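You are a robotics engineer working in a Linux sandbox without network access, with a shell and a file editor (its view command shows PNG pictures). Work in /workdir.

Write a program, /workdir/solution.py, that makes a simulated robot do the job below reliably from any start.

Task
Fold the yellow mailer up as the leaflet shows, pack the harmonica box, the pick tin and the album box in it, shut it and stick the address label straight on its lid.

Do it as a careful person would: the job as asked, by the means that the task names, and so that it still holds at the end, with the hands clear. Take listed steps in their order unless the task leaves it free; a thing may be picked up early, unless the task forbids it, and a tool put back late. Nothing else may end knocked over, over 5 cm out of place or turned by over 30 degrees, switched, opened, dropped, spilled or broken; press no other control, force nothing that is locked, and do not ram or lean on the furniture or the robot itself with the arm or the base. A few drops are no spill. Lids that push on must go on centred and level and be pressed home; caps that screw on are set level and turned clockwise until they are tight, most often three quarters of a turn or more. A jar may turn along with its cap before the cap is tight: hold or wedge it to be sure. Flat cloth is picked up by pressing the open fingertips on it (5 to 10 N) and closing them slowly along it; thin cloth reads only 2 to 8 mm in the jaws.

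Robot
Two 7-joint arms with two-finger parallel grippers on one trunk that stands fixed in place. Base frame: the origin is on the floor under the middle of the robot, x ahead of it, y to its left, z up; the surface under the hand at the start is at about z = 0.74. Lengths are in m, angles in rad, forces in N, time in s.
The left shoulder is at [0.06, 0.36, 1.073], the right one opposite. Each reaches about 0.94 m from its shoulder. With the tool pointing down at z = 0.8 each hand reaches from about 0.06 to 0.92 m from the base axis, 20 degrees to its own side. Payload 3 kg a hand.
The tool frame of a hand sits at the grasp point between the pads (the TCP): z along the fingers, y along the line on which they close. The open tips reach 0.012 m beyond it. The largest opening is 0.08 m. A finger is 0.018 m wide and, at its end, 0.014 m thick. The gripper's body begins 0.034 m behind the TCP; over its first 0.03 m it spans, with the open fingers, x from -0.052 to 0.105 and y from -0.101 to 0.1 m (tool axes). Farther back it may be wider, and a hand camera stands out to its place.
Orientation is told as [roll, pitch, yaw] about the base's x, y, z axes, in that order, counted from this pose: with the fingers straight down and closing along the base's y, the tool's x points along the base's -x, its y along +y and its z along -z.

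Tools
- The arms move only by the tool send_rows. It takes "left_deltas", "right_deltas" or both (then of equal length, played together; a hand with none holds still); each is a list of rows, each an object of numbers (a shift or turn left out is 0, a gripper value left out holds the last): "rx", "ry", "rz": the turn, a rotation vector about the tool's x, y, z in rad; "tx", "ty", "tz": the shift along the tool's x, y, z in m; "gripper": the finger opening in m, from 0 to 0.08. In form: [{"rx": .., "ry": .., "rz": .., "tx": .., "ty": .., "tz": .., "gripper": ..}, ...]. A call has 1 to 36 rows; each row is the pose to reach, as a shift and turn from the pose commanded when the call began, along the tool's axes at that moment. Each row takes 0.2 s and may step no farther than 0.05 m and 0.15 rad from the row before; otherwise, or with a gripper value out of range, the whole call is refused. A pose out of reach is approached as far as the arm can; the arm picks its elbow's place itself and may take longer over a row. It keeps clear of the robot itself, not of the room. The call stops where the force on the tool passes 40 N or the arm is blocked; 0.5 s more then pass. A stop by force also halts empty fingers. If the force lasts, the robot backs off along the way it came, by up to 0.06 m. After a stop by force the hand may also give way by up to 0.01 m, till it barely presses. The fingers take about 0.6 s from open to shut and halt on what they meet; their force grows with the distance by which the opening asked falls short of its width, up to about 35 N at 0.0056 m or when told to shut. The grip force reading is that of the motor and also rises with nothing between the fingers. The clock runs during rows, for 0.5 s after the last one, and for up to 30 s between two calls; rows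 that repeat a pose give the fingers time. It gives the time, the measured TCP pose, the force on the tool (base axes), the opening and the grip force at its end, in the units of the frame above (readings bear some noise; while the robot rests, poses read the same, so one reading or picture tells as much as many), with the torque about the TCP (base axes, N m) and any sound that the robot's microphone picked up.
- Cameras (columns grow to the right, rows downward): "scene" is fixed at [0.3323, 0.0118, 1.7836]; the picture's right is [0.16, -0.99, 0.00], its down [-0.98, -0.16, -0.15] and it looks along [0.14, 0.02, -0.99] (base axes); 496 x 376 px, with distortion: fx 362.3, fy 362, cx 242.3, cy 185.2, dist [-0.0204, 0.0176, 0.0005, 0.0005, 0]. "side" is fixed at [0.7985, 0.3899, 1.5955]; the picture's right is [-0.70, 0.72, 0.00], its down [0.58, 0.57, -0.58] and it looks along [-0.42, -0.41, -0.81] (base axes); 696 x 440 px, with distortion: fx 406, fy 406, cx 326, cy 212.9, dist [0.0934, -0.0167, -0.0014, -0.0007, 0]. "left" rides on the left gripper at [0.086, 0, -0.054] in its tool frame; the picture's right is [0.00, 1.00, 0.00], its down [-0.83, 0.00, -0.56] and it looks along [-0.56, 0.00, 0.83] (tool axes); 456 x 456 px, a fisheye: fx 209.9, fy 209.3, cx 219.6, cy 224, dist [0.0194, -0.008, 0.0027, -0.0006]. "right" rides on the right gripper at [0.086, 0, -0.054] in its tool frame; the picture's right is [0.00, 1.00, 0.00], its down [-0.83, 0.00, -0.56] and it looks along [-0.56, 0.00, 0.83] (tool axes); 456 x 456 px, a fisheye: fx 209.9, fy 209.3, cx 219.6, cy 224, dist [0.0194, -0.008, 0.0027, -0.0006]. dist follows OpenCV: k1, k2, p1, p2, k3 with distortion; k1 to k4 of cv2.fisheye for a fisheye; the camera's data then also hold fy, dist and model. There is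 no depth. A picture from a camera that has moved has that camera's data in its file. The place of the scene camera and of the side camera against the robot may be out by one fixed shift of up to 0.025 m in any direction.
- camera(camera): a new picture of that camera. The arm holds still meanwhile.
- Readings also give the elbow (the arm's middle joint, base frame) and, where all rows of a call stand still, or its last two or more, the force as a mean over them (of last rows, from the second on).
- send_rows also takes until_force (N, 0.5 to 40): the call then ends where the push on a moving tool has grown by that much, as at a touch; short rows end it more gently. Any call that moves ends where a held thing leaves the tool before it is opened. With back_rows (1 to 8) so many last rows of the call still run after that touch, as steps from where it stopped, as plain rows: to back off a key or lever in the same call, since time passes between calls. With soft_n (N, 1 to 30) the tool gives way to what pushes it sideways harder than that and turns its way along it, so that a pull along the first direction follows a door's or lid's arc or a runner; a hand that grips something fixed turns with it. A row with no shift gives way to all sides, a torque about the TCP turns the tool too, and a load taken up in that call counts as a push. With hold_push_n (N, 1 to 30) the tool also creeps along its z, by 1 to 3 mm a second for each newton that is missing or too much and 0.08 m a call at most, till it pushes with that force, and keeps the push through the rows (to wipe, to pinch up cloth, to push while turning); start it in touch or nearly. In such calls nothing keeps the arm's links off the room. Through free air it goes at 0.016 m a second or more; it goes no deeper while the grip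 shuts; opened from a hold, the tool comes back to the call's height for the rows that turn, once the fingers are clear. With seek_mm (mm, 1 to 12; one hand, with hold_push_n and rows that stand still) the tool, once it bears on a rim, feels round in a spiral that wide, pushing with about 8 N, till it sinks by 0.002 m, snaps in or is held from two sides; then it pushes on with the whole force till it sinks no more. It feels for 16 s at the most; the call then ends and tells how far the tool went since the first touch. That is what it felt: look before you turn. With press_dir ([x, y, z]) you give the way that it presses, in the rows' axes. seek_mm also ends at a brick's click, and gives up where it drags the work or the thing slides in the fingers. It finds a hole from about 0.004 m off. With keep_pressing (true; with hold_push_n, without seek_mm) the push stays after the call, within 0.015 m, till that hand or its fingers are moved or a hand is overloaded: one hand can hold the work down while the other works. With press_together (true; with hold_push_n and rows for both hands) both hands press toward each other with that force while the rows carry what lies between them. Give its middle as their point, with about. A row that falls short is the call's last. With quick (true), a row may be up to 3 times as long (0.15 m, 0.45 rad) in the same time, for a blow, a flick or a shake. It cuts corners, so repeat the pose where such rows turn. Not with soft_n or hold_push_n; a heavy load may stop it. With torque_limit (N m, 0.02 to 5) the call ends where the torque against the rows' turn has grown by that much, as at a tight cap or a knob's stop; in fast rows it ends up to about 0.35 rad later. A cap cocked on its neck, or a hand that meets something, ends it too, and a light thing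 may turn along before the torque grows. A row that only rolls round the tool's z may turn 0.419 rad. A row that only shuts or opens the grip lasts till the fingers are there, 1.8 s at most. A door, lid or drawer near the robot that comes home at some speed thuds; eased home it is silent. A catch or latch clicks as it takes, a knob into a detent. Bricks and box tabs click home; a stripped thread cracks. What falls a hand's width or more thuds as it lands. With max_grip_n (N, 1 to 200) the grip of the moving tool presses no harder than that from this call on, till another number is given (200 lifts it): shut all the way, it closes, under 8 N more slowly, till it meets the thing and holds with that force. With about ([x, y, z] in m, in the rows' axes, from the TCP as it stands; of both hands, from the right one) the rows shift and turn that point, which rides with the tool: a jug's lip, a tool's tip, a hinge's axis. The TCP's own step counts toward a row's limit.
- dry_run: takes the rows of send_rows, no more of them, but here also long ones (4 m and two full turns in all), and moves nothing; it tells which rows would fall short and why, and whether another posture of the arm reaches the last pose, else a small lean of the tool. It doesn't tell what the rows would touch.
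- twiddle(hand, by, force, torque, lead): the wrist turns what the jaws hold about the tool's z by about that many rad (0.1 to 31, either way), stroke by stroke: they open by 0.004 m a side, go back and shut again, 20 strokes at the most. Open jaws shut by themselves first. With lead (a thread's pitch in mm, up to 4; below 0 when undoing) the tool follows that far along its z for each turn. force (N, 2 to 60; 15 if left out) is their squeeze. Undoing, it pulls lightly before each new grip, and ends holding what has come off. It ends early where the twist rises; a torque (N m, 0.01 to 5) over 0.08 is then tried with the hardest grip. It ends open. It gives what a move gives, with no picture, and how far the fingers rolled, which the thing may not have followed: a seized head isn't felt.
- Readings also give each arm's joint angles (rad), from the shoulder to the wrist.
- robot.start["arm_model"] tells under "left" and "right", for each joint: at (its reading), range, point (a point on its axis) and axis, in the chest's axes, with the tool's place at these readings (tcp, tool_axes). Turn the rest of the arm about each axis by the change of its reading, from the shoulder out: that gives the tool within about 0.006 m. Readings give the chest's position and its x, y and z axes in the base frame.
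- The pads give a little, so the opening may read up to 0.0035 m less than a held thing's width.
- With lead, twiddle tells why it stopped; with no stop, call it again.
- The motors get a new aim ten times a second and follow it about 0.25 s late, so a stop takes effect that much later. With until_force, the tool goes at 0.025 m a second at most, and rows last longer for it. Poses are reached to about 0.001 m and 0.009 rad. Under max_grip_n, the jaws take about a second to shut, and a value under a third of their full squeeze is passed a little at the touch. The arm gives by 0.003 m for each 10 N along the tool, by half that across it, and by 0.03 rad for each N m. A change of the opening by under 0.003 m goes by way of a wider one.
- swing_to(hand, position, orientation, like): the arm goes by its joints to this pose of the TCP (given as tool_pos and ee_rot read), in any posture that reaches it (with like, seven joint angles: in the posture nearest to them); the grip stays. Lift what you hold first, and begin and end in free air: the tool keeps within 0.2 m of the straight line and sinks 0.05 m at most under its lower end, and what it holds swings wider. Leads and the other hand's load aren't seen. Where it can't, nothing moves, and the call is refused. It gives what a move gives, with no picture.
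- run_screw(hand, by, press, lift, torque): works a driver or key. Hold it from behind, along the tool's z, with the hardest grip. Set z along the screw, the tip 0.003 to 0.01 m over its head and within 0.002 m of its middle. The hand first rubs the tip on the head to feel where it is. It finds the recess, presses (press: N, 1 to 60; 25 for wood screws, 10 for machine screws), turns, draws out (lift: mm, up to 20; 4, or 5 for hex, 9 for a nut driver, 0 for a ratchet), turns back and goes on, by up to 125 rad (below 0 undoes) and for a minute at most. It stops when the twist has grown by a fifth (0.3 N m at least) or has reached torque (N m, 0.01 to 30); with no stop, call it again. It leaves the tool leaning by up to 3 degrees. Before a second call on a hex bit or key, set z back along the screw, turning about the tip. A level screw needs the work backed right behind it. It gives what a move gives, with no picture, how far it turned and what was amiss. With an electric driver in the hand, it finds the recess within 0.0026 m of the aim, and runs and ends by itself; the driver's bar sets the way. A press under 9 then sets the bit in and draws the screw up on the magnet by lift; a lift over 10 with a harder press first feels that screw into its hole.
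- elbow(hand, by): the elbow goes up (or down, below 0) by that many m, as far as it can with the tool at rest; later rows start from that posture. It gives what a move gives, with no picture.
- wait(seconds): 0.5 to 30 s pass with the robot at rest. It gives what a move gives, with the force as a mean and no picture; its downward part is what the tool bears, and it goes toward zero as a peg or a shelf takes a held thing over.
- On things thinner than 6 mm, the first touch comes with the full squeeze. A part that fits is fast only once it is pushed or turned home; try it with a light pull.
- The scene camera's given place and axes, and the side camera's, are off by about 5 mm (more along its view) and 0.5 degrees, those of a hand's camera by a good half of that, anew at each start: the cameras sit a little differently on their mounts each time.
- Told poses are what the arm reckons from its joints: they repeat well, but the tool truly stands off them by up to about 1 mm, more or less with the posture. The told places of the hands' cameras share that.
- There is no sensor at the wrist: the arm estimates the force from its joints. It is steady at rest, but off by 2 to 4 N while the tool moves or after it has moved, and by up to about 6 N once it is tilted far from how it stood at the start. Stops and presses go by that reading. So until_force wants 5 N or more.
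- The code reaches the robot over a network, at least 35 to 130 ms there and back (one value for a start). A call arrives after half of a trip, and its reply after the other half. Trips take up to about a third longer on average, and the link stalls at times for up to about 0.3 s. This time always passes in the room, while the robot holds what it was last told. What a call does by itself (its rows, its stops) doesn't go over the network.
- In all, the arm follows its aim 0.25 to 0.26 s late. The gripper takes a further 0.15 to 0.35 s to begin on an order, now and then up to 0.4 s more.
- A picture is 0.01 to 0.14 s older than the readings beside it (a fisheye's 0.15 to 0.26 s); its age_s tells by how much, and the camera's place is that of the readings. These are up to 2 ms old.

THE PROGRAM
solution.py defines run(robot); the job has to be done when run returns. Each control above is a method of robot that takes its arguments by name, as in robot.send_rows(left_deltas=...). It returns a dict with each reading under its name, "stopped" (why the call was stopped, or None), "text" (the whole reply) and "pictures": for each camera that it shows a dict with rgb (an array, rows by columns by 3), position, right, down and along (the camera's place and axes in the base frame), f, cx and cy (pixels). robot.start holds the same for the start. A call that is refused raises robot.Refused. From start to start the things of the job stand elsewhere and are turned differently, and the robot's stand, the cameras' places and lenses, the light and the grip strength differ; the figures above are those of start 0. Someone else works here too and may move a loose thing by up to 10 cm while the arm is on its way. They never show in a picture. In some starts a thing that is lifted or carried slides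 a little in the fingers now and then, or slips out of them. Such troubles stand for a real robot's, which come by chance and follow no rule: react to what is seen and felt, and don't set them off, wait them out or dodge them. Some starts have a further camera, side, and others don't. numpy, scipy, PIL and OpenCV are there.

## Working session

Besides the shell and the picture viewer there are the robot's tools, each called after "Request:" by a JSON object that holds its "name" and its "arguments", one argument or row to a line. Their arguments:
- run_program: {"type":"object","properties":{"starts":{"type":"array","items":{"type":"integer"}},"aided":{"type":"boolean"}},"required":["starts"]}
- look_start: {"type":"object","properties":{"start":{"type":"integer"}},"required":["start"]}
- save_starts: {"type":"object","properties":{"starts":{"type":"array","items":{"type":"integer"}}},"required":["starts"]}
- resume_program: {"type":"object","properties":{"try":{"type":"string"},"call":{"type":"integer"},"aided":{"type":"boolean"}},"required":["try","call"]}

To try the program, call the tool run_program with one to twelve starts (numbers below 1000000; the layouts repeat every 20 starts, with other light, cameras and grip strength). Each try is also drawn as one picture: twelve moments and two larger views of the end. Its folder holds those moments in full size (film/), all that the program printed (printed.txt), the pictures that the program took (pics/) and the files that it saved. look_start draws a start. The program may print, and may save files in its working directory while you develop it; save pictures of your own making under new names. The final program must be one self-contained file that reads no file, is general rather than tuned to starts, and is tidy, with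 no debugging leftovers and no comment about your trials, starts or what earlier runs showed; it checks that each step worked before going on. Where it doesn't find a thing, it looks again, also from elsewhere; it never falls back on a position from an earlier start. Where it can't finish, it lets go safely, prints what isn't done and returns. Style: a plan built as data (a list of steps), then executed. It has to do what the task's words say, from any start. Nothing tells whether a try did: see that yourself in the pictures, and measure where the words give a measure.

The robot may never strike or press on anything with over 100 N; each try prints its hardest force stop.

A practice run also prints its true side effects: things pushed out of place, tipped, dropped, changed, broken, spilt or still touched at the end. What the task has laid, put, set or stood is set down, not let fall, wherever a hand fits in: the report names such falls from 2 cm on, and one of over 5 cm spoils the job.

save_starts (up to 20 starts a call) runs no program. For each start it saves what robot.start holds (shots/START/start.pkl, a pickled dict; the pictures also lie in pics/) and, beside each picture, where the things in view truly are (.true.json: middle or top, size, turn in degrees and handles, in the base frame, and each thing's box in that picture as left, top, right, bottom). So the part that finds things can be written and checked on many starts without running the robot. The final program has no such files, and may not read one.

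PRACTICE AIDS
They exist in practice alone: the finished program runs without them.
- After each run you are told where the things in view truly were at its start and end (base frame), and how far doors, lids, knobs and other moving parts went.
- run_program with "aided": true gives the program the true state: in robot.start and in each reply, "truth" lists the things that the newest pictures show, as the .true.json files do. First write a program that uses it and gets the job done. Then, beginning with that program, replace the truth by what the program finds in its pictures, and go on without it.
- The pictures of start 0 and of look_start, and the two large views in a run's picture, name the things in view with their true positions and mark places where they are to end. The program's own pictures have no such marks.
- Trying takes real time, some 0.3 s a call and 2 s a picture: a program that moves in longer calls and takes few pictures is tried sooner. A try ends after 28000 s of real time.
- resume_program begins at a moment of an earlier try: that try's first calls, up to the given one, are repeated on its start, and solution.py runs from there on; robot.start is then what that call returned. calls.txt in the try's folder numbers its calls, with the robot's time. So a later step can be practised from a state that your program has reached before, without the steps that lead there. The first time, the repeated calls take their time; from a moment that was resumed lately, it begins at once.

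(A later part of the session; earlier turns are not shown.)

```bash
cd /workdir && cat src/x0.py src/s1.py && cat src/e9.py src/e11.py go.sh
```

```text
import numpy as np, cv2, pickle, json, time
from scipy.spatial.transform import Rotation as Rot
np.set_printoptions(precision=1,suppress=True,linewidth=200)
_log=open('log.txt','w')
import builtins
def print(*a): builtins.print(*a,file=_log,flush=True)
R0=np.diag([-1.,1,-1]); HANDS=('left','right')
def rot_of(rpy): return Rot.from_euler('xyz',rpy).as_matrix()@R0
def Rz(a): return Rot.from_euler('z',a,degrees=True).as_matrix()
def Rx(a): return Rot.from_euler('x',a,degrees=True).as_matrix()
def Ry(a): return Rot.from_euler('y',a,degrees=True).as_matrix()
def down(cam):
    "fingers down, camera towards azimuth cam (deg)"
    return Rz(cam+180)@R0
class Frame:
    def __init__(s,x,y,yaw,z=740.): s.o=np.array([x,y,z],float); s.R=Rz(yaw); s.yaw=yaw; s.sg=1
    def side(s,sg): f=Frame(*s.o[:2],s.yaw); f.sg=sg; return f
    def __call__(s,p,R,at=(0,0,12),g=None):
        "world pose (mm) with tool point `at` placed at p"
        if s.sg<0: p=np.array(p)*[-1,1,1]; at=np.array(at)*[1,-1,1]; R=np.diag([-1.,1,1])@R@np.diag([1.,-1,1])
        R=s.R@R; return s.o+s.R@np.array(p,float)-R@np.array(at,float),R,g
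    def inv(s,pose,at=(0,0,12)): return s.R.T@(pose[0]+pose[1]@np.array(at,float)-s.o)
W=Frame(0,0,0)
def ints(v): return '('+','.join('%d'%round(x) for x in v)+')'
class Bot:
    def __init__(s,robot):
        s.r=robot; s.last=robot.start; s.T={}; s.log=[]; s.n=0; s.F=W; s.shown={}
        s.note(robot.start)
        if 'left_tool_pos' not in s.last: s.last=robot.wait(seconds=0.5)
        s.cmd={h:s.pose(h) for h in HANDS}; s.g={h:min(80,s.last[h+'_gripper_width']*1000)*(s.last[h+'_grip_force']<10) for h in HANDS}
    def note(s,r):
        open('replies.jsonl','a').write(json.dumps({k:v for k,v in r.items() if k not in ('pictures','text','arm_model')},default=str)+'\n')
        s.fresh=[t['name'] for t in r.get('truth',[])]
        for t in r.get('truth',[]): s.T[t['name']]=t
    def pose(s,h): return np.array(s.last[h+'_tool_pos'])*1000,rot_of(s.last[h+'_ee_rot']),None
    def force(s,h): return np.array(s.last[h+'_ft_force'])
    def box(s):
        m=s.T['yellow mailer']; return Frame(m['centre'][0]*1000,m['centre'][1]*1000,m['yaw'])
    def snap(s,*cams):
        for c in cams:
            r=s.r.camera(camera=c); s.n+=1; s.note(r)
        s.angles(c)
        return r['pictures'][c]
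    def state(s,full=False):
        m=s.T['yellow mailer']; A={''.join(w[0] for w in n.split()[2:]):s.T[n]['now'] for n in sorted(s.T) if 'now' in s.T[n]}; s.A=A
        A['box']='%s/%.0f/%d'%(ints(np.array(m['centre'])*1000-[0,0,741.5]),m['yaw'],m['tilt'])
        ch={k:v for k,v in A.items() if (v!=s.shown.get(k) or full if k=='box' else abs(v-(0 if full else s.shown.get(k,0)))>0.9)}; s.shown.update(ch)
        return ' '.join('%s=%s'%(k,v if k=='box' else round(v)) for k,v in ch.items())
    def angles(s,tag=''):
        t=s.state()
        if t: print('  #',s.n,t)
    def wait(s,t): s.last=s.r.wait(seconds=t); s.n+=1; s.note(s.last)
    def move(s,grip={},v=45,w=0.14,hold=0,say=None,left=None,right=None,**opts):
        T={h:(t if isinstance(t,list) else [t]) for h,t in (('left',left),('right',right)) if t is not None}
        for h in grip: T.setdefault(h,[s.cmd[h]])
        K=max(map(len,T.values())); path={h:[] for h in T}; cur={h:s.cmd[h] for h in T}
        for k in range(K):
            nxt={h:T[h][min(k,len(T[h])-1)] for h in T}
            rv={h:Rot.from_matrix(cur[h][1].T@nxt[h][1]).as_rotvec() for h in T}
            n=max(1,*[int(np.ceil(max(np.linalg.norm(nxt[h][0]-cur[h][0])/v,np.linalg.norm(rv[h])/w,0 if nxt[h][2] is None else abs(nxt[h][2]-s.g[h])/v))) for h in T])
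            for h in T:
                g0,g1=s.g[h],nxt[h][2]
                for i in range(1,n+1): path[h].append((cur[h][0]+(nxt[h][0]-cur[h][0])*i/n,cur[h][1]@Rot.from_rotvec(rv[h]*i/n).as_matrix(),None if g1 is None else g0+(g1-g0)*i/n))
                if g1 is not None: s.g[h]=g1
            cur=nxt
        for h in T: path[h]+=[path[h][-1]]*hold
        N=len(path[h])
        for i in range(0,N,36):
            a={}
            for h in T:
                p0,Q,_=s.cmd[h]; rows=[]
                for j,(p,R,g) in enumerate(path[h][i:i+36]):
                    row=dict(zip(('tx','ty','tz','rx','ry','rz'),map(float,np.r_[Q.T@(p-p0)/1000,Rot.from_matrix(Q.T@R).as_rotvec()])))
                    if g is not None: row['gripper']=float(g)/1000
                    if h in grip: s.g[h]=np.broadcast_to(grip[h],2)[1]; row['gripper']=float(np.interp(i+j+1,(0,N),np.broadcast_to(grip[h],2)))/1000
                    rows.append(row)
                a[h+'_deltas']=rows
            s.last=s.r.send_rows(**a,**opts); s.n+=1; s.note(s.last)
            for h in T: s.cmd[h]=path[h][i:i+36][-1]
            extra=[l for l in s.last['text'].split('\n') if not l.startswith(('left_','right_','time_s','chest','left joints','right joints','stops so far'))]
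            if say or extra or s.last.get('touch'):
                def tell(h):
                    e=s.F.R.T@(s.pose(h)[0]-s.cmd[h][0]); f=s.F.R.T@s.force(h)
                    return ((h[0]+' e'+ints(e)+' F'+ints(f)+' ') if np.abs(e).max()>1.6 or np.abs(f).max()>5.5 else '')+('%sg%.0f '%(h[0],s.last[h+'_gripper_width']*1000) if h in grip and abs(s.last[h+'_gripper_width']*1000-s.g[h])>1.5 else '')
                txt=(''.join(map(tell,T))+s.state()+' '+str(s.last.get('touch') or '').replace("'","").replace(': ',' ')).strip()
                if txt: print(s.n,say or '',txt)
                if extra: print('   >>',str(extra)[:200] if 'as much as was asked' not in str(extra) else 'touch')
            if s.last['stopped'] or 'hold_push_n' in opts or 'out of reach' in s.last['text']:
                for h in T: s.cmd[h]=s.pose(h)
            if s.last['stopped']: break
        return s.last
def cs(a): return np.cos(np.radians(a)),np.sin(np.radians(a))
O=(0,0,0)
IN=(0,47,12)   # with camera to the front: the finger on the -x side
GRIP=np.array([-66,-56.5,58])
def gripped(B,a=0,z=0): return B(Rx(a)@(GRIP-[0,-56.5,1.5])+[0,-56.5,1.5+z],Rx(a)@Ry(-22)@down(180),O)
def hold_front(b,B,h,a=18):
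    b.move(**{h:[gripped(B,a,100),gripped(B,a)]},grip={h:60},v=30)
    b.move(grip={h:0},hold=4,say='pinch')
def front_ear(b,B,h,w,to=158):
    S=down(-90)
    def p(e,r=40,z=53): c,s=cs(e); return B((85+r*c+11*s,-56.5+r*s-11*c,z),S,IN)
    b.move(**{w:[p(-50,z=130),p(-50)],h:gripped(B)},grip={w:80})
    b.move(**{w:[p(e) for e in np.linspace(-25,to,9)]},v=8,say='ear'); b.wait(5); b.snap('side')
    b.move(**{w:[p(to-25),p(to-50),p(to-75),p(to-75,z=130)]},v=10,say='off')
def back_ear(b,B,h,w,y=32):
    def p(x,ya,yb,z=16): return B((x+5,(ya+yb)/2,z),Ry(55)@down(180),g=yb-ya)
    b.move(**{w:[B((210,0,150),Ry(20)@down(225)),p(190,-2,72,80),p(150,-2,72,20)]},say='in')
    b.move(**{w:[p(128,-2,72),p(128,-2,58),p(126,-2,44),p(117,-2,28),p(104,-2,22),p(82,-2,22)]},v=5,say='a')
    b.move(**{w:[p(80,22,22),p(80,22,22),p(80,22,22),p(59,23,23),p(59,y,y)]},v=5,say='ear'); b.wait(5); b.snap('side')
    b.move(**{w:[p(59,23,23),p(100,23,23),p(190,23,23,80)]},v=10,say='off')
def right_back(b,B,w,to=92):
    def p(a,r=228): c,s=cs(a); return B((30,56.5+r*c+10.5,r*s),down(-90))
    b.move(**{w:[B((210,0,200),Ry(20)@down(225)),B((130,0,290),down(-90)),p(70,300),p(55,290),p(52,235)]},grip={w:0},v=40)
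    b.move(**{w:[p(65),p(80),p(to)]},v=12,say='right',hold=8)
    b.move(**{w:[p(80),p(72),p(72,300),B((130,0,290),down(-90))]},v=20,say='off')
def flap(B,a,bend=0,r=230,roll=0,piv=-236,x=-52):
    "hand on the flap; back wall at a, lid and flap creases bent by bend each"
    p=np.array([x,56.5,1.5])+Rx(a)@[0,71,0]+Rx(a+bend)@[0,109.5,0]+Rx(a+2*bend)@[0,r-180.5,0]
    return B(Ry(-roll)@(p-[piv,0,0])+[piv,0,0],Ry(-roll)@Rx(a+2*bend-90)@Ry(-10)@down(180),O)
def hold_flap(b,B,h,a=76,push=True):
    def p(a,r=228): c,s=cs(a); return B((-52,56.5+r*c+15.5,r*s),Ry(-10)@down(180))
    b.move(**{h:B((-200,30,300),down(220))})
    if push:
        b.move(**{h:[p(70,300),p(55,290),p(52,235)]},grip={h:0},v=40)
        b.move(**{h:[p(65),p(80),p(90),p(80),p(70),p(72,290)]},v=12,say='right')
    b.move(**{h:[flap(B,a,0,290)]},grip={h:80},hold=2)
    b.move(**{h:[flap(B,a)]},v=15); b.move(grip={h:0},hold=4,say='pinch')
def side_roll(b,B,h,w,piv=-236,lift=19):
    Y=-12; S=lambda t:Ry(t)@down(-90)
    def q(x,z,t,g=0): return B((x,Y,z),S(t),(0,g/2+14,12),g)
    def arc(roll,a,r,t): c,s=cs(a); x,_,z=Ry(-roll)@[88+r*c-piv,0,r*s]+[piv,0,0]; return q(x,z,t)
    def H(roll,a=82,bend=1): return flap(B,a,bend,roll=roll,piv=piv)
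    b.move(**{h:[H(0),H(lift/2),H(lift)],w:[q(230,170,20),q(260,160,50),arc(lift,-9,185,72)]},v=20,say='lift')
    b.move(**{w:arc(lift,-9,130,72)},say='under',v=15); b.snap('side')
    b.move(**{h:[H(lift),H(lift*.75),H(lift/2),H(lift/4),H(0)],w:[arc(lift,0,130,72),arc(lift*.75,12,130,68),arc(lift/2,26,128,60),arc(lift/4,42,126,50),arc(0,58,124,40)]},say='down',v=8,w=.08); b.snap('side')
    b.move(**{w:[arc(0,75,120,30),arc(0,92,116,20)]},say='arc',v=10)
    roll_over(b,B,h,w)
def roll_over(b,B,h,w,lean=78):
    Y=-12; S=lambda t:Ry(t)@down(-90)
    def q(x,z,t,g=0): return B((x,Y,z),S(t),(0,g/2+14,12),g)
    b.move(**{h:flap(B,lean,0)},v=5,say='lean')
    b.move(**{w:[q(68,112,20),q(52,110,20,76)]},say='open',v=6)
    for x,z,t,g in ((118,58,35,74),(92,58,35,45),(91,50,15,36),(91,39,3,30),(90,39,0,14)):
        b.move(**{w:B((x,Y,z),S(t),(0,-g/2,12),g)},say='roll',v=3,w=.06)
    b.move(**{w:B((84.5,Y,37),S(0))},grip={w:8},say='shut',hold=15); b.snap('side')
    b.move(**{w:B((74,Y,37),S(0),g=34)},v=5,say='ease',hold=2)
    b.move(**{h:flap(B,89,1.3)},v=5,say='right')
    b.move(**{w:B((84,Y,33),S(0),g=12)},v=3,say='near')
    b.move(grip={w:0},say='shut',hold=8,max_grip_n=7); print(b.last[w+'_gripper_width'],b.last[w+'_grip_force'])
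    for z in (27,24,21,19): b.move(**{w:B((84,Y,z),S(0))},v=1,say='press',hold=5)
    b.move(**{w:B((84,Y,31),S(0))},grip={w:22},say='open',hold=5,max_grip_n=200)
    b.move(**{w:B((84,Y,19),S(0))},v=1,say='press',hold=8); b.move(**{w:B((84,Y,33),S(0))},v=3,say='ease')
    b.move(grip={w:30},say='open',hold=5); b.move(**{h:flap(B,87,0)},v=5,say='back')
    b.move(**{w:B((84.5,Y,120),S(0))},v=20,say='up'); b.snap('side',w)
def front_set(b,C,h,w,to=160):
    H=Ry(22)@down(0); ht=(8,0,12)
    def on(a,t,r=62): c,s=cs(a); return C((-35,-56.5-r*c-1.5*s,1.5+r*s-1.5*c),Rx(t)@down(-90),(-8.5,0,12))
    b.move(**{h:[C((172,0,110),H,ht),C((172,0,12),H,ht)],w:[C((-35,-150,130),down(-90)),on(45,27,72)]},grip={h:76,w:0},v=30)
    b.move(**{h:C((172,0,-3),H,ht)},v=2,say='hold')
    b.move(**{w:[on(a,27,58) for a in (60,80,100,120)]+[on(135,20)]},v=8,say='push')
    b.move(**{w:[on(145,15),on(to,15)]},v=1.2,say='over'); b.wait(6); b.snap('side')
    b.move(**{w:[on(a,20) for a in (140,120,100,80,65)]+[C((-35,-150,150),down(-90))]},v=8,say='off')
    b.move(**{h:C((172,0,110),H,ht)},say='off')
def front_wall(b,B,h,w):
    L=down(-90); H=Rx(-22)@down(90)
    def K(psi,phi,al): return Rz(psi)@Rx(al)@Ry(phi)@L
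    f1=(-8.5,25,12); f2=(-8.5,-25,12); ht=(8,0,12)
    b.move(**{h:B((0,48,120),H,ht),w:B((0,-150,150),L)},grip={h:70,w:40})
    b.move(**{h:B((0,48,8),H,ht),w:B((-25,-134,5),K(-5,0,0),f1)},v=25)
    b.move(**{h:B((0,48,-3),H,ht),w:B((-25,-134,-1.5),K(-5,0,0),f1)},v=1.5,say='press')
    z0=B.inv(b.pose(w))[2]+.3; print('z0',z0)
    b.move(**{w:[B((-25,-134,z0),K(-5,0,0),f1),B((-25,-124,z0),K(-5,0,0),f1)]},v=1.5,say='edge')
    y0=-124+(B.R.T@(b.pose(w)[0]-b.cmd[w][0]))[1]; print('y0',y0)
    b.move(**{w:[B((-25,y0+3,z0),K(-5,0,0),f1),B((-25,y0+4,z0+9.5),K(-5,9,0),f1)]},v=2,say='f1')
    b.move(**{w:B((25,y0+4,z0+1.6),K(3,9,0),f2)},v=2,w=0.05,say='f2')
    def on(a,d,al,phi=9,push=0):
        c,s=cs(a); return B((25,y0+71-71*c+push,1.5+71*s),K(3,phi,al),(-8.5,-25,12-d))
    b.move(**{w:[on(*t) for t in ((10,9,8,9,3),(16,11,18,9,2),(25,14,25,9,0))]},v=3,say='up')
    def face(a,r=56): c,s=cs(a); return B((0,-56.5-r*c-1.5*s,1.5+r*s-1.5*c),K(0,0,27),(-8.5,0,12))
    b.move(**{w:[on(40,18,25,5,-1),on(60,20,25,0,-1)]+[face(a) for a in (80,100,115,131)]},v=6,say='over')
    b.wait(5)
    b.move(**{w:[face(110),face(85),face(60),B((0,-150,150),L)]},v=15,say='off')
    b.move(**{h:B((0,48,120),H,ht)},say='off')
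def park(b,name,x,y,yaw):
    t=b.T[name]; I=Frame(t['centre'][0]*1000,t['centre'][1]*1000,(t['yaw']-170)%180+170); P=Frame(x,y,yaw); D=down(0)
    b.move(right=[I((0,0,70),D),I((0,0,5),D)],grip={'right':75})
    b.move(grip={'right':0},hold=3,say='grip')
    b.move(right=[I((0,0,35),D),P((0,0,35),D),P((0,0,5),D)],v=25)
    b.move(grip={'right':75},hold=3); b.move(right=P((0,0,120),D))
def home(b,hands=HANDS):
    for h in hands:
        b.last=b.r.swing_to(hand=h,position=[.45,.33 if h=='left' else -.33,1.012],orientation=[0,0,0],like=[0.06, -0.40, 0.01, 2.65, 0.01, 0.89, 0.07]); b.n+=1; b.note(b.last); b.cmd[h]=W((450,330 if h=='left' else -330,260),down(180))
        if np.abs(np.array(b.last[h+'_joint angles'])-[0.06, -0.40, 0.01, 2.65, 0.01, 0.89, 0.07]).max()>.1: print('home',h,b.last[h+'_joint angles'],b.pose(h)[0])
def carry(A,B,pose,n=6,c=(0,50,0)):
    d=(B.yaw-A.yaw+180)%360-180; a=A.o+A.R@c; e=B.o+B.R@c
    return [pose(Frame(*(a+(e-a)*t-Rz(A.yaw+d*t)@c)[:2],A.yaw+d*t)) for t in np.linspace(0,1,n+1)]
def leaning(B,roll=0,z=0,piv=-236):
    R=Ry(-roll); return B(R@(Rx(14)@[25,0,55]+[-piv,-56.5,1.5])+[piv,0,z],R@Rx(14)@down(0),O)
def fetch(b,B,C,h):
    b.move(**{h:[B((25,-85,150),Rx(14)@down(0),O),leaning(B)]},grip={h:60})
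    b.move(grip={h:0},hold=4,say='pinch')
    b.move(**{h:carry(B,C,lambda F:leaning(F,0,4))},v=20,say='carry')
def crease_back(b,C,h,w,to=72):
    H=Rx(-50)@down(-90); ht=(-8,0,12)
    def swung(a): c,s=cs(a); return C(Rx(14)@[25,0,55]+[0,56.5-113*c,1.5+113*s],Rx(14)@down(0),O)
    b.move(**{h:swung(0),w:C((0,260,200),down(-100))},grip={w:70})
    b.move(**{w:[C((0,170,100),H,ht),C((0,88,10),H,ht)]},v=30)
    b.move(**{w:C((0,88,-3),H,ht)},v=2,say='hold')
    b.move(**{h:[swung(a) for a in np.linspace(0,to,8)]},v=8,say='swing'); b.wait(4); b.snap('side')
    b.move(**{h:[swung(a) for a in np.linspace(to,35,4)]},v=10,say='back')
    b.move(**{w:[C((0,88,30),H,ht),C((0,130,130),H,ht),C((0,200,220),H,ht)]},v=15,say='off')
    b.move(**{h:[swung(a) for a in np.linspace(35,0,4)]+[C(Rx(a)@[25,0,55]+[0,-56.5,1.5],Rx(a)@down(0),O) for a in (0,-15,-33)]},v=10,say='down'); b.wait(4)
    b.move(**{h:[C(Rx(a)@[25,0,55]+[0,-56.5,1.5],Rx(a)@down(0),O) for a in (-15,0,14)]},v=10)
def back_wall(b,C,h,w,to=145):
    def on(a,r,t): c,s=cs(a); return C((45,56.5+r*c+1.5*s,1.5+r*s-1.5*c),Rx(-t)@down(-90),(8.5*np.clip((180-t-a)/10,-1,1),0,12))
    b.move(grip={h:60},hold=3); H=Ry(22)@down(0); ht=(8,0,12)
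    b.move(**{h:[leaning(C,z=70),C((172,0,110),H,ht),C((172,0,12),H,ht)],w:[on(35,310,60),on(15,290,70),on(13,240,72)]},grip={h:76,w:0},v=30)
    b.move(**{h:C((172,0,-3),H,ht)},v=2,say='hold'); b.snap('side')
    b.move(**{w:[on(*t) for t in ((25,205,75),(42,172,78),(60,170,78),(78,170,78),(84,64,75),(100,65,57))]},v=15,say='arc')
    b.move(**{w:[on(a,r,45) for a,r in np.linspace((112,67),(to,53),4)]},v=6,say='over'); b.wait(6); b.snap('side')
    b.move(**{w:[on(120,60,50),on(100,60,60),on(82,66,75),on(76,190,78),on(62,290,40)]},v=15,say='off'); b.snap('side')
def wing(b,B,h,w,to=166):
    S=Ry(25)@down(-90)
    def p(e,r=48,z=142): c,s=cs(e); return B((77+r*c+11*s,61+r*-s+11*c,z),S,IN)
    b.move(**{w:[B((190,-10,170),S,IN),p(-25,100),p(-20,52)],h:flap(B,88)},grip={w:80})
    b.move(**{w:[p(e,r) for e,r in np.linspace((0,52),(to,44),8)]},v=7,say='wing'); b.wait(5); b.snap('side')
    b.move(**{w:[p(to-25),p(to-50),p(to-80),B((190,-10,190),S,IN)]},v=10,say='off')
def bend_lid(b,B,h,w,to=95):
    def p(a,f=0,up=0): return B(np.array([-45,60,72.5+up])+Rx(-a)@[0,0,109.5]+Rx(f)@[0,0,50],Rx(f)@Ry(-5)@down(180),O)
    b.move(**{w:p(3,-3,70)},grip={w:70}); b.move(**{w:p(3,-3)},v=15); b.move(grip={w:0},hold=4,say='pinch')
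    b.move(**{w:[p(a) for a in np.linspace(10,to,8)]},v=6,say='bend'); b.wait(5); b.snap('side')
    b.move(**{w:[p(a) for a in np.linspace(to,52,4)]},v=8,say='back')
    b.move(grip={w:50},hold=3); b.move(**{w:p(52,0,70)},say='off')
def shut(b,B,h,w):
    def A(y,z,t,at=(0,-54,12)): return B((0,y,z),Rx(-t)@down(180),at)
    def lid(a,s,t,at=(0,-40,12)): c,n=cs(a); return A(57.5-s*n+1.5*c,72.5+s*c+1.5*n,t,at)
    def G(y,z,t=25): return B((0,y,z),Rx(t)@down(-90),(-8.5,0,12))
    b.move(**{h:[A(190,230,20),A(175,160,45)],w:G(-140,200,10)},grip={h:80,w:50})
    b.move(**{h:[A(135,155,45),A(70,165,45),lid(20,88,50,(0,-54,12)),lid(35,78,50),lid(45,69,50)]},v=4,say='lid'); b.snap('side')
    b.move(**{w:[G(-75,175),G(-70,150)]},v=15)
    b.move(**{w:[G(-66,128),G(-56,112),G(-44,101)]},v=4,say='flap'); b.snap('side')
    b.move(**{w:G(-45,92),h:lid(54,71,42)},v=2,say='tip'); b.snap('side')
    b.move(**{w:G(-49,82),h:lid(66,74,30)},v=2,say='in'); b.snap('side')
    b.move(**{w:[G(-75,90),G(-140,160)]},v=10,say='away')
    b.move(**{h:[lid(78,78,15),lid(90,80,0)]},v=2,say='down'); b.snap('side')
    b.move(**{h:lid(93,80,0)},v=1,say='press'); b.wait(6); b.snap('side')
    b.move(**{h:A(-20,160,0)},v=5,say='off'); b.snap('side'); b.wait(20); b.snap('side')
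def let_go(b,B,h):
    b.move(**{h:gripped(B,-1.5)},v=3,hold=3); b.move(grip={h:50},hold=3); b.move(**{h:[gripped(B,0,90),B((-250,-60,220),down(220))]},say='free'); home(b,[h])
def let_go(b,B,h):
    b.move(**{h:gripped(B,-1.5)},v=3,hold=3); b.move(grip={h:50},hold=3); b.move(**{h:[gripped(B,0,90),B((-250,-60,220),down(220))]},say='free'); home(b,[h])
def run(robot,sim=False):
    b=Bot(robot); b.snap('left'); C=b.F=b.box(); L,R='left','right'
    if not sim: b.move(left=C((172,0,150),Ry(22)@down(0)))
    home(b)
    b.move(right=C((200,100,170),Ry(22)@down(0)))
    front_set(b,C,R,L)
    b.move(right=C((200,100,170),Ry(22)@down(0))); home(b)
    b.move(left=[C((0,-200,200),down(-90)),C((-50,-150,160),down(180))])
    b.snap('side'); B=b.F=b.box()
    hold_front(b,B,L,3); D=Frame(490,-20,-90)
    b.move(left=carry(B,D,lambda F:gripped(F,8,3),c=(0,0,0))+[gripped(D,0)],v=20,say='carry'); let_go(b,D,L); b.snap('side')
    B=b.F=b.box(); M=B.side(-1); hold_front(b,M,R,0)
    front_ear(b,M,R,L); back_ear(b,M,R,L,35)
    b.move(left=M((250,0,200),Ry(20)@down(225))); home(b,[L]); let_go(b,M,R); hold_front(b,B,L,0)
    front_ear(b,B,L,R); back_ear(b,B,L,R,35)
    b.move(right=B((250,0,200),Ry(20)@down(225))); home(b,[R])
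    hold_flap(b,M,R); let_go(b,B,L)
    side_roll(b,M,R,L)
    b.move(grip={R:60},hold=3); b.move(right=[flap(M,90,0,300),M((-250,0,290),down(240))],left=M((220,-20,200),down(270)),say='free'); home(b)
    hold_flap(b,B,L,86,False); side_roll(b,B,L,R,-89.5,27)
    b.move(grip={L:60},hold=3); b.move(left=[flap(B,90,0,300),B((-250,0,290),down(240))],right=B((220,-20,200),down(270)),say='free'); home(b); b.snap('side')
def put(b,name,B,x,y,cam,tilt,z,hgt,grip=6):
    t=b.T[name]; yaw=(t['yaw']-B.yaw-cam+90)%180-90+B.yaw+cam
    I=Frame(t['centre'][0]*1000,t['centre'][1]*1000,yaw); D=down(0); Q=Rx(tilt)@down(cam)
    b.move(right=[I((0,0,120),D),I((0,0,hgt-grip),D)],grip={'right':70},v=30)
    b.move(grip={'right':0},hold=4,say='grip'); g=b.last['right_gripper_width']*1000
    b.move(right=[I((0,0,115),D),B((x,y-75*np.tan(np.radians(tilt)),115),Q)],v=25,say='over'); b.wait(1); print('load',b.force('right'))
    b.move(right=B((x,y,z),Q),v=10,say='in')
    b.move(grip={'right':g+7},hold=4,say='drop'); b.move(right=B((x,y-90*np.tan(np.radians(tilt)),130),Q),v=20,say='out'); b.snap('right'); print(name,b.T[name]['centre'],b.T[name]['yaw'])
def run(robot,sim=False):
    b=Bot(robot); b.snap('side'); B=b.F=b.box(); L,R='left','right'; M=B.side(-1); home(b)
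    for F,h,w in ((M,R,L),(B,L,R)):
        hold_flap(b,F,h,87,False); wing(b,F,h,w)
        b.move(grip={h:60},hold=3); b.move(**{h:[flap(F,90,0,300),F((-250,0,290),down(240))]},say='free'); home(b)
    b.snap('side'); B=b.F=b.box(); hold_front(b,B.side(-1),R,0); D=b.F=Frame(470,-40,0)
    b.move(right=carry(B,D,lambda F:gripped(F.side(-1),0,3),c=(0,0,0))+[gripped(D.side(-1),0)],v=20,say='carry')
    bend_lid(b,D,R,L); home(b,[L])
    b.move(grip={R:30},hold=3); b.move(right=[gripped(D.side(-1),0,90),D((100,-200,200),down(-90))],say='free'); b.snap('side'); B=b.F=b.box()
    if not sim:
        b.snap('scene','right')
        put(b,'pick tin',B,25,0,-90,0,29.5,16); put(b,'album box',B,-25,2,-90,0,29.5,16); put(b,'harmonica box',B,0,0,180,13,40,20,8)
    home(b); b.snap('side'); shut(b,b.box(),L,R)
#!/bin/bash
# go.sh FILE 'Sim args' 'after code' : x0+FILE -> solution.py, run on own model
cat /workdir/src/x0.py /workdir/src/s1.py /workdir/src/$1 > /workdir/solution.py; mkdir -p /tmp/w; cd /tmp/w; rm -f replies.jsonl
[ -z "$2" ] && exit
python3 -c "
import sys; sys.path.insert(0,'/workdir')
from sim import *; import solution as S
s=Sim($2); S.${4:-run(s)}
$3"; cat log.txt
```

```bash
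cd /workdir && cat sim.py camt.py tools_truth.py mont.py
```

```text
"own rough model of blank + two hands; same API as the robot (aided)."
import numpy as np, mujoco, cv2, sys
from scipy.spatial.transform import Rotation as Rot
from scipy.spatial import ConvexHull
sys.path.insert(0,'/workdir'); import arm
R0=np.diag([-1.,1,-1]); HANDS=('left','right')
def rect(x0,x1,y0,y1): return [(x0,y0),(x1,y0),(x1,y1),(x0,y1)]
P={'base':(None,(0,0),None,rect(-79,79,-56.5,56.5),0),
 'fw':('base',(0,-56.5),(-1,0),rect(-85,85,-127.5,-56.5),170),'bw':('base',(0,56.5),(1,0),rect(-85,85,56.5,127.5),170),
 'l':('bw',(0,127.5),(1,0),rect(-77,77,127.5,237),154),
 'tf':('l',(0,237),(1,0),rect(-70,70,237,301),144)}
FULL={'fw':'front wall','bw':'back wall','l':'lid','tf':'tuck flap'}
for c,n,s in (('r','right',1),('l','left',-1)):
    m=lambda L,t=1:[(s*x,t*y) for x,y in L]
    ear=[(85,59.5),(137,59.5),(137,110),(112,124),(85,126)]
    P[c+'fe']=('fw',(s*85,-90),(0,-s),m(ear,-1),66); P[c+'be']=('bw',(s*85,90),(0,-s),m(ear),66)
    P[c+'ow']=('base',(s*88,0),(0,-s),m(rect(89.5,159.3,-57,57)),113)
    P[c+'wt']=(c+'ow',(s*159.3,0),(0,-s),m(rect(159.3,166.2,-54,54)),108)
    P[c+'iw']=(c+'wt',(s*166.2,0),(0,-s),m(rect(166.2,235.5,-52,52)),106)
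    P[c+'lw']=('l',(s*77,180),(0,-s),m([(77,131),(100,137),(120,150),(133,165),(138,177),(138,209),(77,230)]),99)
    for k,v in dict(fe='front ear',be='back ear',ow='outer wall',wt='wall top',iw='inner wall',lw='lid wing').items(): FULL[c+k]=n+' '+v
EXTRA={'base':[rect(s*79,s*84.9,*y) for s in (1,-1) for y in ((-56.5,-41),(-18,18),(41,56.5))]}
for c,s in (('r',1),('l',-1)): EXTRA[c+'iw']=[rect(s*235.5,s*238.5,t*21,t*39) for t in (1,-1)]
def box(x0,x1,y0,y1,z0,z1): return [(x,y,z) for x in (x0,x1) for y in (y0,y1) for z in (z0,z1)]
HG={'body':box(-21,21,-101,101,-105,-34),'flange':box(-32,32,-32,32,-112,-90),'block':box(-52,-21,-17,17,-85,-45),'cam':box(80,116,-16,16,-88,-51),'stalk':box(25,85,-8,8,-95,-74),
    'wrist':[(45*np.cos(a),45*np.sin(a),z) for a in np.arange(0,6.28,.785) for z in (-112,-250)]}
def finger(s): return {'pad':box(-8.5,8.5,0,s*6,-6,11),'tip':[(x*a,s*y,z) for x in (-1,1) for a,y,z in ((8.4,1,11),(7.5,1,12),(7.5,12.5,12),(9,14,10),(9,14,-7),(8.4,1,-7))],
    'shank':[(x*a,s*y,z) for x in (-1,1) for a,y,z in ((9,1,-7),(9,14,-7),(10,26,-22),(10.5,26,-34),(10.5,2,-34))]}
def f3(v): return ' '.join('%.5f'%(x/1000) for x in np.ravel(v))
class Sim:
    class Refused(Exception): pass
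    def __init__(s,x=450,y=0,yaw=0,ang={},rest={},k=0.0065,keep=.56,mu=0.55,mup=.5,rho=165,hands=None,err=(0,0,0),lock=(),load=0):
        s.V={}; s.keep=keep; s.err=err; s.k=k
        def geom(n,V,att):
            s.V[n]=V=np.array(V,float); lo,hi=V.min(0),V.max(0)
            if ((V==lo)|(V==hi)).all(): return '<geom name="%s" type="box" pos="%s" size="%s" %s/>'%(n,f3((lo+hi)/2),f3((hi-lo)/2),att)
            return '<geom name="%s" type="mesh" mesh="%s" %s/>'%(n,n,att)
        def body(n):
            par,piv,ax,poly,L=P[n]
            j='<freejoint/>' if par is None else '<joint name="%s" pos="%s" axis="%d %d 0" stiffness="%f" damping="%f" armature="2e-5" solreffriction="0.004 1" solimpfriction=".9999 .9999 .001" range="-170 175"/>'%(n,f3([*piv,0]),*ax,k*L,k*L*.03)
            return '<body name="%s">%s%s%s</body>'%(n,j,''.join(geom(n+'#'*i,[(a,b,z) for a,b in pl for z in (-1.5,1.5)],'density="%f" friction="%f"'%(rho,mup)) for i,pl in enumerate([poly]+EXTRA.get(n,[]))),''.join(body(c) for c in P if P[c][0]==n))
        H=''
        for h in 'LR':
            att='contype="2" conaffinity="1" mass="0.01" priority="2" friction="%f"'
            H+='<body name="%s" gravcomp="1"><inertial pos="0 0 0" mass="3" diaginertia=".03 .03 .03"/>'%h+''.join('<joint name="%s%d" type="slide" axis="%s" stiffness="3000" damping="300"/>'%(h,i,a) for i,a in enumerate(('1 0 0','0 1 0','0 0 1')))+'<joint type="ball" stiffness="33" damping="3.3"/>'
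            H+=''.join(geom(h+n,V,att%.5) for n,V in HG.items())
            for t,sg in (('+',1),('-',-1)):
                H+='<body gravcomp="1"><joint name="%s%s" type="slide" axis="0 %d 0" armature="1" damping="250" range="0 .04"/>'%(h,t,sg)+''.join(geom(h+n+t,V,att%(1. if n=='pad' else mu)) for n,V in finger(sg).items())+'</body>'
            H+='</body>'
        B=body('base')
        xml='<mujoco><option timestep="0.002" integrator="implicitfast" cone="elliptic" impratio="10"/><default><geom solref="0.008 1" solimp=".98 .998 .0005"/></default><asset>%s</asset><worldbody><geom name="table" type="plane" size="2 2 1" pos="0 0 .74" friction=".4" priority="1"/>%s%s</worldbody><equality>%s</equality><actuator>%s</actuator></mujoco>'%(
            ''.join('<mesh name="%s" vertex="%s"/>'%(n,f3(V)) for n,V in s.V.items()),B,H,''.join('<joint joint1="%s+" joint2="%s-" solref=".005 1" solimp=".99 .999 .001"/>'%(h,h) for h in 'LR'),
            ''.join('<position joint="%s%s" kp="12500" forcerange="-35 35"/>'%(h,t) for h in 'LR' for t in '+-'))
        s.m=m=mujoco.MjModel.from_xml_string(xml); s.d=d=mujoco.MjData(m)
        m.body_mass[1]+=load/1000
        s.names=[n for n in P if n!='base']; s.adr=np.array([m.joint(n).qposadr[0] for n in s.names]); s.locked=set(lock)
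        d.qpos[:3]=x/1000,y/1000,.7415; d.qpos[3:7]=np.cos(np.radians(yaw)/2),0,0,np.sin(np.radians(yaw)/2)
        for n,a in zip(s.names,s.adr): d.qpos[a]=np.radians(ang.get(n,0)); m.qpos_spring[a]=np.radians(ang.get(n,0))*.9
        s.jid=np.array([m.joint(n).id for n in s.names]); s.dof=m.jnt_dofadr[s.jid]; s.L=np.array([P[n][4] for n in s.names]); s.top=np.maximum(.21,np.abs(d.qpos[s.adr])/.58)
        s.ha={h:m.joint(h[0].upper()+'0').qposadr[0] for h in HANDS}; s.g={h:.08 for h in HANDS}
        s.cmd={'left':(np.array([480,300,1050.]),R0),'right':(np.array([480,-300,1050.]),R0)}
        s.q={h:arm.walk(h,np.array([0.082,-0.208,0.08,2.29,0.019,1.058,0.152]),*s.cmd[h])[0] for h in HANDS}
        for h in HANDS:
            s.aim(h,*s.cmd[h]); a=s.ha[h]; d.qpos[a:a+7]=m.qpos_spring[a:a+7]; d.qpos[a+7:a+9]=.04
        s.gn=[m.geom(i).name.rstrip('#') for i in range(m.ngeom)]; s.touch={}; s.n=0; s.film=[]; s.warn=[]; s.hull={}; s.kin=True; s.every=None
        s.step(50); s.start=s.reply()
    def aim(s,h,p,R):
        a=s.ha[h]; s.m.qpos_spring[a:a+3]=p/1000; s.m.qpos_spring[a+3:a+7]=np.roll(Rot.from_matrix(R).as_quat(),1)
        i=2*HANDS.index(h); s.d.ctrl[i:i+2]=s.g[h]/2 if s.g[h]>0 else -.003
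    def step(s,n):
        m,d=s.m,s.d; f=np.zeros(6)
        for _ in range(n//10):
            mujoco.mj_step(m,d,10)
            q=d.qpos[s.adr]; r=m.qpos_spring[s.adr]; e=q-r
            s.top=np.maximum(s.top,np.abs(q)); k=s.k*s.L*(.21/s.top)**.9
            ex=np.sign(q)*np.maximum(s.keep*np.abs(q)-.092,0)-r
            m.qpos_spring[s.adr]=r+(np.where(ex*q>0,ex,0)-np.maximum(r-1.5*np.abs(q)-.09,0))*.02/1.5
            m.jnt_stiffness[s.jid]=k; m.dof_frictionloss[s.dof]=k*.058*s.top*(s.top>.22); m.dof_damping[s.dof]=k*.03
            for c in 'lr':
                I=[s.names.index(c+t) for t in ('ow','wt','iw')]; a=np.degrees(q[I])
                if c not in s.locked and abs(a[0]-90)<6 and abs(a.sum()-270)<3 and abs(a[1]-90)<8:
                    s.locked.add(c); s.touch['CLICK'+c]=1
                if c in s.locked: m.qpos_spring[s.adr[I]]=np.pi/2; m.jnt_stiffness[s.jid[I]]=8; m.dof_damping[s.dof[I]]=.1
        T={}
        for i,(a,b) in enumerate(d.contact.geom[:d.ncon]):
            a,b=sorted((s.gn[a],s.gn[b]))
            if b=='table' and a[0] not in 'LR' or a=='table': continue
            mujoco.mj_contactForce(m,d,i,f); a=a[0]+'f' if a[1:4] in ('tip','pad') else a[0]+'sh' if a[1:4]=='sha' else a; T[a+':'+b]=T.get(a+':'+b,0)+f[0]
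        for k,v in T.items(): s.touch[k]=max(s.touch.get(k,0),v)
    def F(s,h): a=s.ha[h]; return 3000*(s.d.qpos[a:a+3]-s.m.qpos_spring[a:a+3])
    def angles(s): return {n:round(float(np.degrees(s.d.qpos[a])),1) for n,a in zip(s.names,s.adr)}
    def reply(s,stopped=None):
        d=s.d; r=dict(time_s=d.time,stopped=stopped,text=stopped or 'time_s',pictures={c:None for c in ('left','right','scene','side')})
        for h in HANDS:
            a=s.ha[h]; R=Rot.from_quat(np.roll(d.qpos[a+3:a+7],-1)).as_matrix()
            r.update({h+'_tool_pos':list(d.qpos[a:a+3]),h+'_ee_rot':list(Rot.from_matrix(R@R0).as_euler('xyz')),h+'_ft_force':list(s.F(h)),h+'_gripper_width':round(float(d.qpos[a+7:a+9].sum()),4),h+'_joint angles':list(s.q[h]),h+'_grip_force':abs(float(d.actuator_force[2*HANDS.index(h)]))})
        R=Rot.from_quat(np.roll(d.qpos[3:7],-1)).as_matrix()
        r['truth']=[dict(name='yellow mailer',centre=[round(float(v),4) for v in d.qpos[:3]+np.r_[s.err[:2],0]/1000],yaw=round(float(np.degrees(np.arctan2(R[1,0],R[0,0])))+s.err[2],1),tilt=round(float(np.degrees(np.arccos(min(1,R[2,2]))))))]+[dict(name='yellow mailer '+FULL[n],now=v) for n,v in s.angles().items()]
        r['touch']={k:round(float(v),1) for k,v in s.touch.items() if v>(5 if k[1:3]=='f:' else .15 if k[0] in 'LRC' else 6) and not (k[1:] in ('f:fw','f:tf') and v>50)}; s.touch={}
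        return r
    def send_rows(s,left_deltas=None,right_deltas=None,**k):
        s.n+=1; D={h:r for h,r in (('left',left_deltas),('right',right_deltas)) if r}; c0=dict(s.cmd); G=(999,); E=0; stop=None
        for h in D:
            if 'max_grip_n' in k: i=2*HANDS.index(h); s.m.actuator_forcerange[i:i+2,0]=-min(35,k['max_grip_n'])
        for i in range(len(list(D.values())[0])):
            old=dict(s.cmd)
            for h,r in D.items():
                r=r[i]; p,R=c0[h]; s.cmd[h]=(p+R@[r.get(a,0)*1000 for a in ('tx','ty','tz')],R@Rot.from_rotvec([r.get(a,0) for a in ('rx','ry','rz')]).as_matrix()); s.g[h]=r.get('gripper',s.g[h])
                if s.kin: s.q[h],e=arm.ik(h,s.q[h],*s.cmd[h]); E=max(E,e)
            if s.kin: G=min(G,arm.gap(s.q['left'],s.q['right'])+(i,))
            rv={h:Rot.from_matrix(old[h][1].T@s.cmd[h][1]).as_rotvec() for h in D}
            for t in (.25,.5,.75,1):
                for h in D: s.aim(h,old[h][0]+(s.cmd[h][0]-old[h][0])*t,old[h][1]@Rot.from_rotvec(rv[h]*t).as_matrix())
                s.step(30 if t in (.25,.75) else 20)
            if s.every and i%s.every==0: s.shot('%d.%d'%(s.n,i))
            for h in HANDS:
                a=s.m.joint(h[0].upper()+'0').dofadr[0]
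                if np.linalg.norm(s.d.qfrc_constraint[a:a+3])>40: stop='FORCE STOP %s row %d'%(h,i)
            if stop:
                for h in HANDS: a=s.ha[h]; s.cmd[h]=(s.d.qpos[a:a+3]*1000,s.cmd[h][1]); s.aim(h,*s.cmd[h])
                break
        for _ in range(5): s.step(50)
        r=s.reply(stop)
        if G[0]<15 or E>1: r['touch']['KIN']=(G,round(float(E),1))
        return r
    def swing_to(s,hand,position,orientation,like):
        s.n+=1; q1=arm.ik(hand,like,np.array(position)*1000,Rot.from_euler('xyz',orientation).as_matrix()@R0,it=100)[0]; q0=s.q[hand]
        for t in np.linspace(0,1,60): s.cmd[hand]=arm.fk(hand,q0+(q1-q0)*t); s.aim(hand,*s.cmd[hand]); s.step(20)
        s.q[hand]=q1; s.step(200); return s.reply()
    def camera(s,camera): s.n+=1; s.shot(str(s.n)); return s.reply()
    def wait(s,seconds):
        s.n+=1
        for _ in range(int(seconds*5)): s.step(100)
        return s.reply()
    def shot(s,tag): s.film.append((tag,s.d.xpos.copy(),s.d.xmat.copy()))
    def draw(s,fr,az,el,sc=1.0,W=400,Hh=330,c=(0,20,90)):
        "view in the box frame of the first picture; az=-90 looks from the front"
        tag,xp,xm=fr; Rb=s.film[0][2][1].reshape(3,3); Rb=Rot.from_euler('z',np.arctan2(Rb[1,0],Rb[0,0])).as_matrix(); o=s.film[0][1][1]*1000
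        a,e=np.radians([az,el]); w=np.array([np.cos(a)*np.cos(e),np.sin(a)*np.cos(e),np.sin(e)]); u=np.array([-np.sin(a),np.cos(a),0]); M=np.array([u,-np.cross(w,u),w])
        im=np.full((Hh,W,3),235,np.uint8); Z=np.full((Hh,W),-1e9); ID=np.zeros((Hh,W),int); YY,XX=np.mgrid[:Hh,:W]
        for gi,(n,V) in enumerate(s.V.items()):
            b=s.m.geom(n).bodyid[0]; X=((V@xm[b].reshape(3,3).T+xp[b]*1000-o)@Rb-c)@M.T*sc+[W/2,Hh/2,0]
            if n not in s.hull: s.hull[n]=ConvexHull(V).simplices
            col=np.array((230,150,120) if n[0]=='L' else (130,130,240) if n[0]=='R' else (60,200,240))
            for t in s.hull[n]:
                T=X[t]; N=np.cross(T[1]-T[0],T[2]-T[0]); N/=np.linalg.norm(N)+1e-9
                if N@(T[0]-X.mean(0))<0: N=-N
                if N[2]<.02: continue
                k=np.zeros((Hh,W),np.uint8); cv2.fillConvexPoly(k,np.round(T[:,:2]).astype(np.int32),1); yy,xx=np.nonzero(k)
                z=np.clip(T[0,2]-(N[0]*(xx-T[0,0])+N[1]*(yy-T[0,1]))/N[2],T[:,2].min(),T[:,2].max()); g=z>Z[yy,xx]; yy,xx=yy[g],xx[g]
                Z[yy,xx]=z[g]; ID[yy,xx]=gi+1; im[yy,xx]=col*(.6+.4*max(0,N@[.4,-.5,.77]))
        im[1:,1:][(ID[1:,1:]!=ID[:-1,1:])|(ID[1:,1:]!=ID[1:,:-1])]=40
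        if el==0: im[int(Hh/2+(c[2]+1.5)*sc):]//=2
        cv2.putText(im,tag,(3,12),0,.45,(0,0,0)); im[:,-1]=0; return im
    def sheet(s,views,cols=4,sel=None,**k):
        ims=[s.draw(f,*v,**k) for f in (s.film if sel is None else [s.film[i] for i in sel]) for v in views]
        while len(ims)%cols: ims.append(ims[0]*0)
        cv2.imwrite('/workdir/v/m.png',np.vstack([np.hstack(ims[i:i+cols]) for i in range(0,len(ims),cols)]))
import numpy as np, cv2, json
def load(f):
    c=json.load(open(f[:-4]+'.json')); c['rgb']=cv2.imread(f)[:,:,::-1]; return c
def project(c,P):
    P=np.asarray(P,float); d=P-np.array(c['position'])
    x,y,z=d@np.array(c['right']),d@np.array(c['down']),d@np.array(c['along'])
    k=c['dist']
    if c['model']=='fisheye':
        r=np.hypot(x,y)+1e-12; t=np.arctan2(r,z); t2=t*t
        s=t*(1+t2*(k[0]+t2*(k[1]+t2*(k[2]+t2*k[3]))))/r
        s=np.where(t<1.5,s,1e3)
        u,v=x*s,y*s
    else:
        z=np.maximum(z,1e-3); a,b=x/z,y/z; r2=np.minimum(a*a+b*b,2); s=1+r2*(k[0]+r2*(k[1]+r2*k[4]))
        u=a*s+2*k[2]*a*b+k[3]*(r2+2*a*a); v=b*s+k[2]*(r2+2*b*b)+2*k[3]*a*b
    return np.stack([c['cx']+c['f']*u,c['cy']+c['fy']*v],-1)
def rect(c,o,ex,ey,xr,yr,res):
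    X,Y=np.meshgrid(np.arange(xr[0],xr[1],res),np.arange(yr[1],yr[0],-res))
    P=np.array(o)+X[...,None]*np.array(ex)+Y[...,None]*np.array(ey)
    uv=project(c,P).astype(np.float32)
    return cv2.remap(np.ascontiguousarray(c['rgb']),uv[...,0],uv[...,1],cv2.INTER_CUBIC)
def grid(im,xr,yr,res,gain=1.3,st=0.02):
    im=np.clip(im*gain,0,255).astype(np.uint8)
    for x in np.arange(-0.3,0.35,st):
        u=int(round((x-xr[0])/res))
        for y in np.arange(-0.3,0.35,st):
            v=int(round((yr[1]-y)/res)); cv2.drawMarker(im,(u,v),(255,0,255),0,4)
        cv2.putText(im,'%d'%round(x*1000),(u-12,12),0,0.35,(0,255,255))
    for y in np.arange(-0.3,0.35,st):
        v=int(round((yr[1]-y)/res)); cv2.putText(im,'%d'%round(y*1000),(2,v+4),0,0.35,(0,255,255))
    return im
import json,glob,pickle
def truth(s):
    T={}
    for f in glob.glob(f'/workdir/shots/{s}/pics/*.true.json'):
        for t in json.load(open(f))['things']:
            T[t['name']]=t
    return T
def start(s): return pickle.load(open(f'/workdir/shots/{s}/start.pkl','rb'))
import sys,cv2,numpy as np,glob,os
def mont(files,out,cols=4,h=456,rot=False):
    ims=[]
    for f in files:
        im=cv2.imread(f)
        if rot and ('left' in f or 'right' in f): im=im[::-1,::-1].copy()
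        im=cv2.resize(im,(int(im.shape[1]*h/im.shape[0]),h),interpolation=cv2.INTER_CUBIC)
        cv2.putText(im,os.path.basename(f)[:-4],(3,14),0,0.5,(0,255,255),1); ims.append(im)
    w=max(i.shape[1] for i in ims)
    ims=[np.pad(i,((0,0),(0,w-i.shape[1]),(0,0))) for i in ims]
    while len(ims)%cols: ims.append(ims[0]*0)
    cv2.imwrite(out,np.vstack([np.hstack(ims[i:i+cols]) for i in range(0,len(ims),cols)]))
if __name__=='__main__':
    mont(sys.argv[3:],'/workdir/v/m.png',int(sys.argv[1]),int(sys.argv[2]),True)
```

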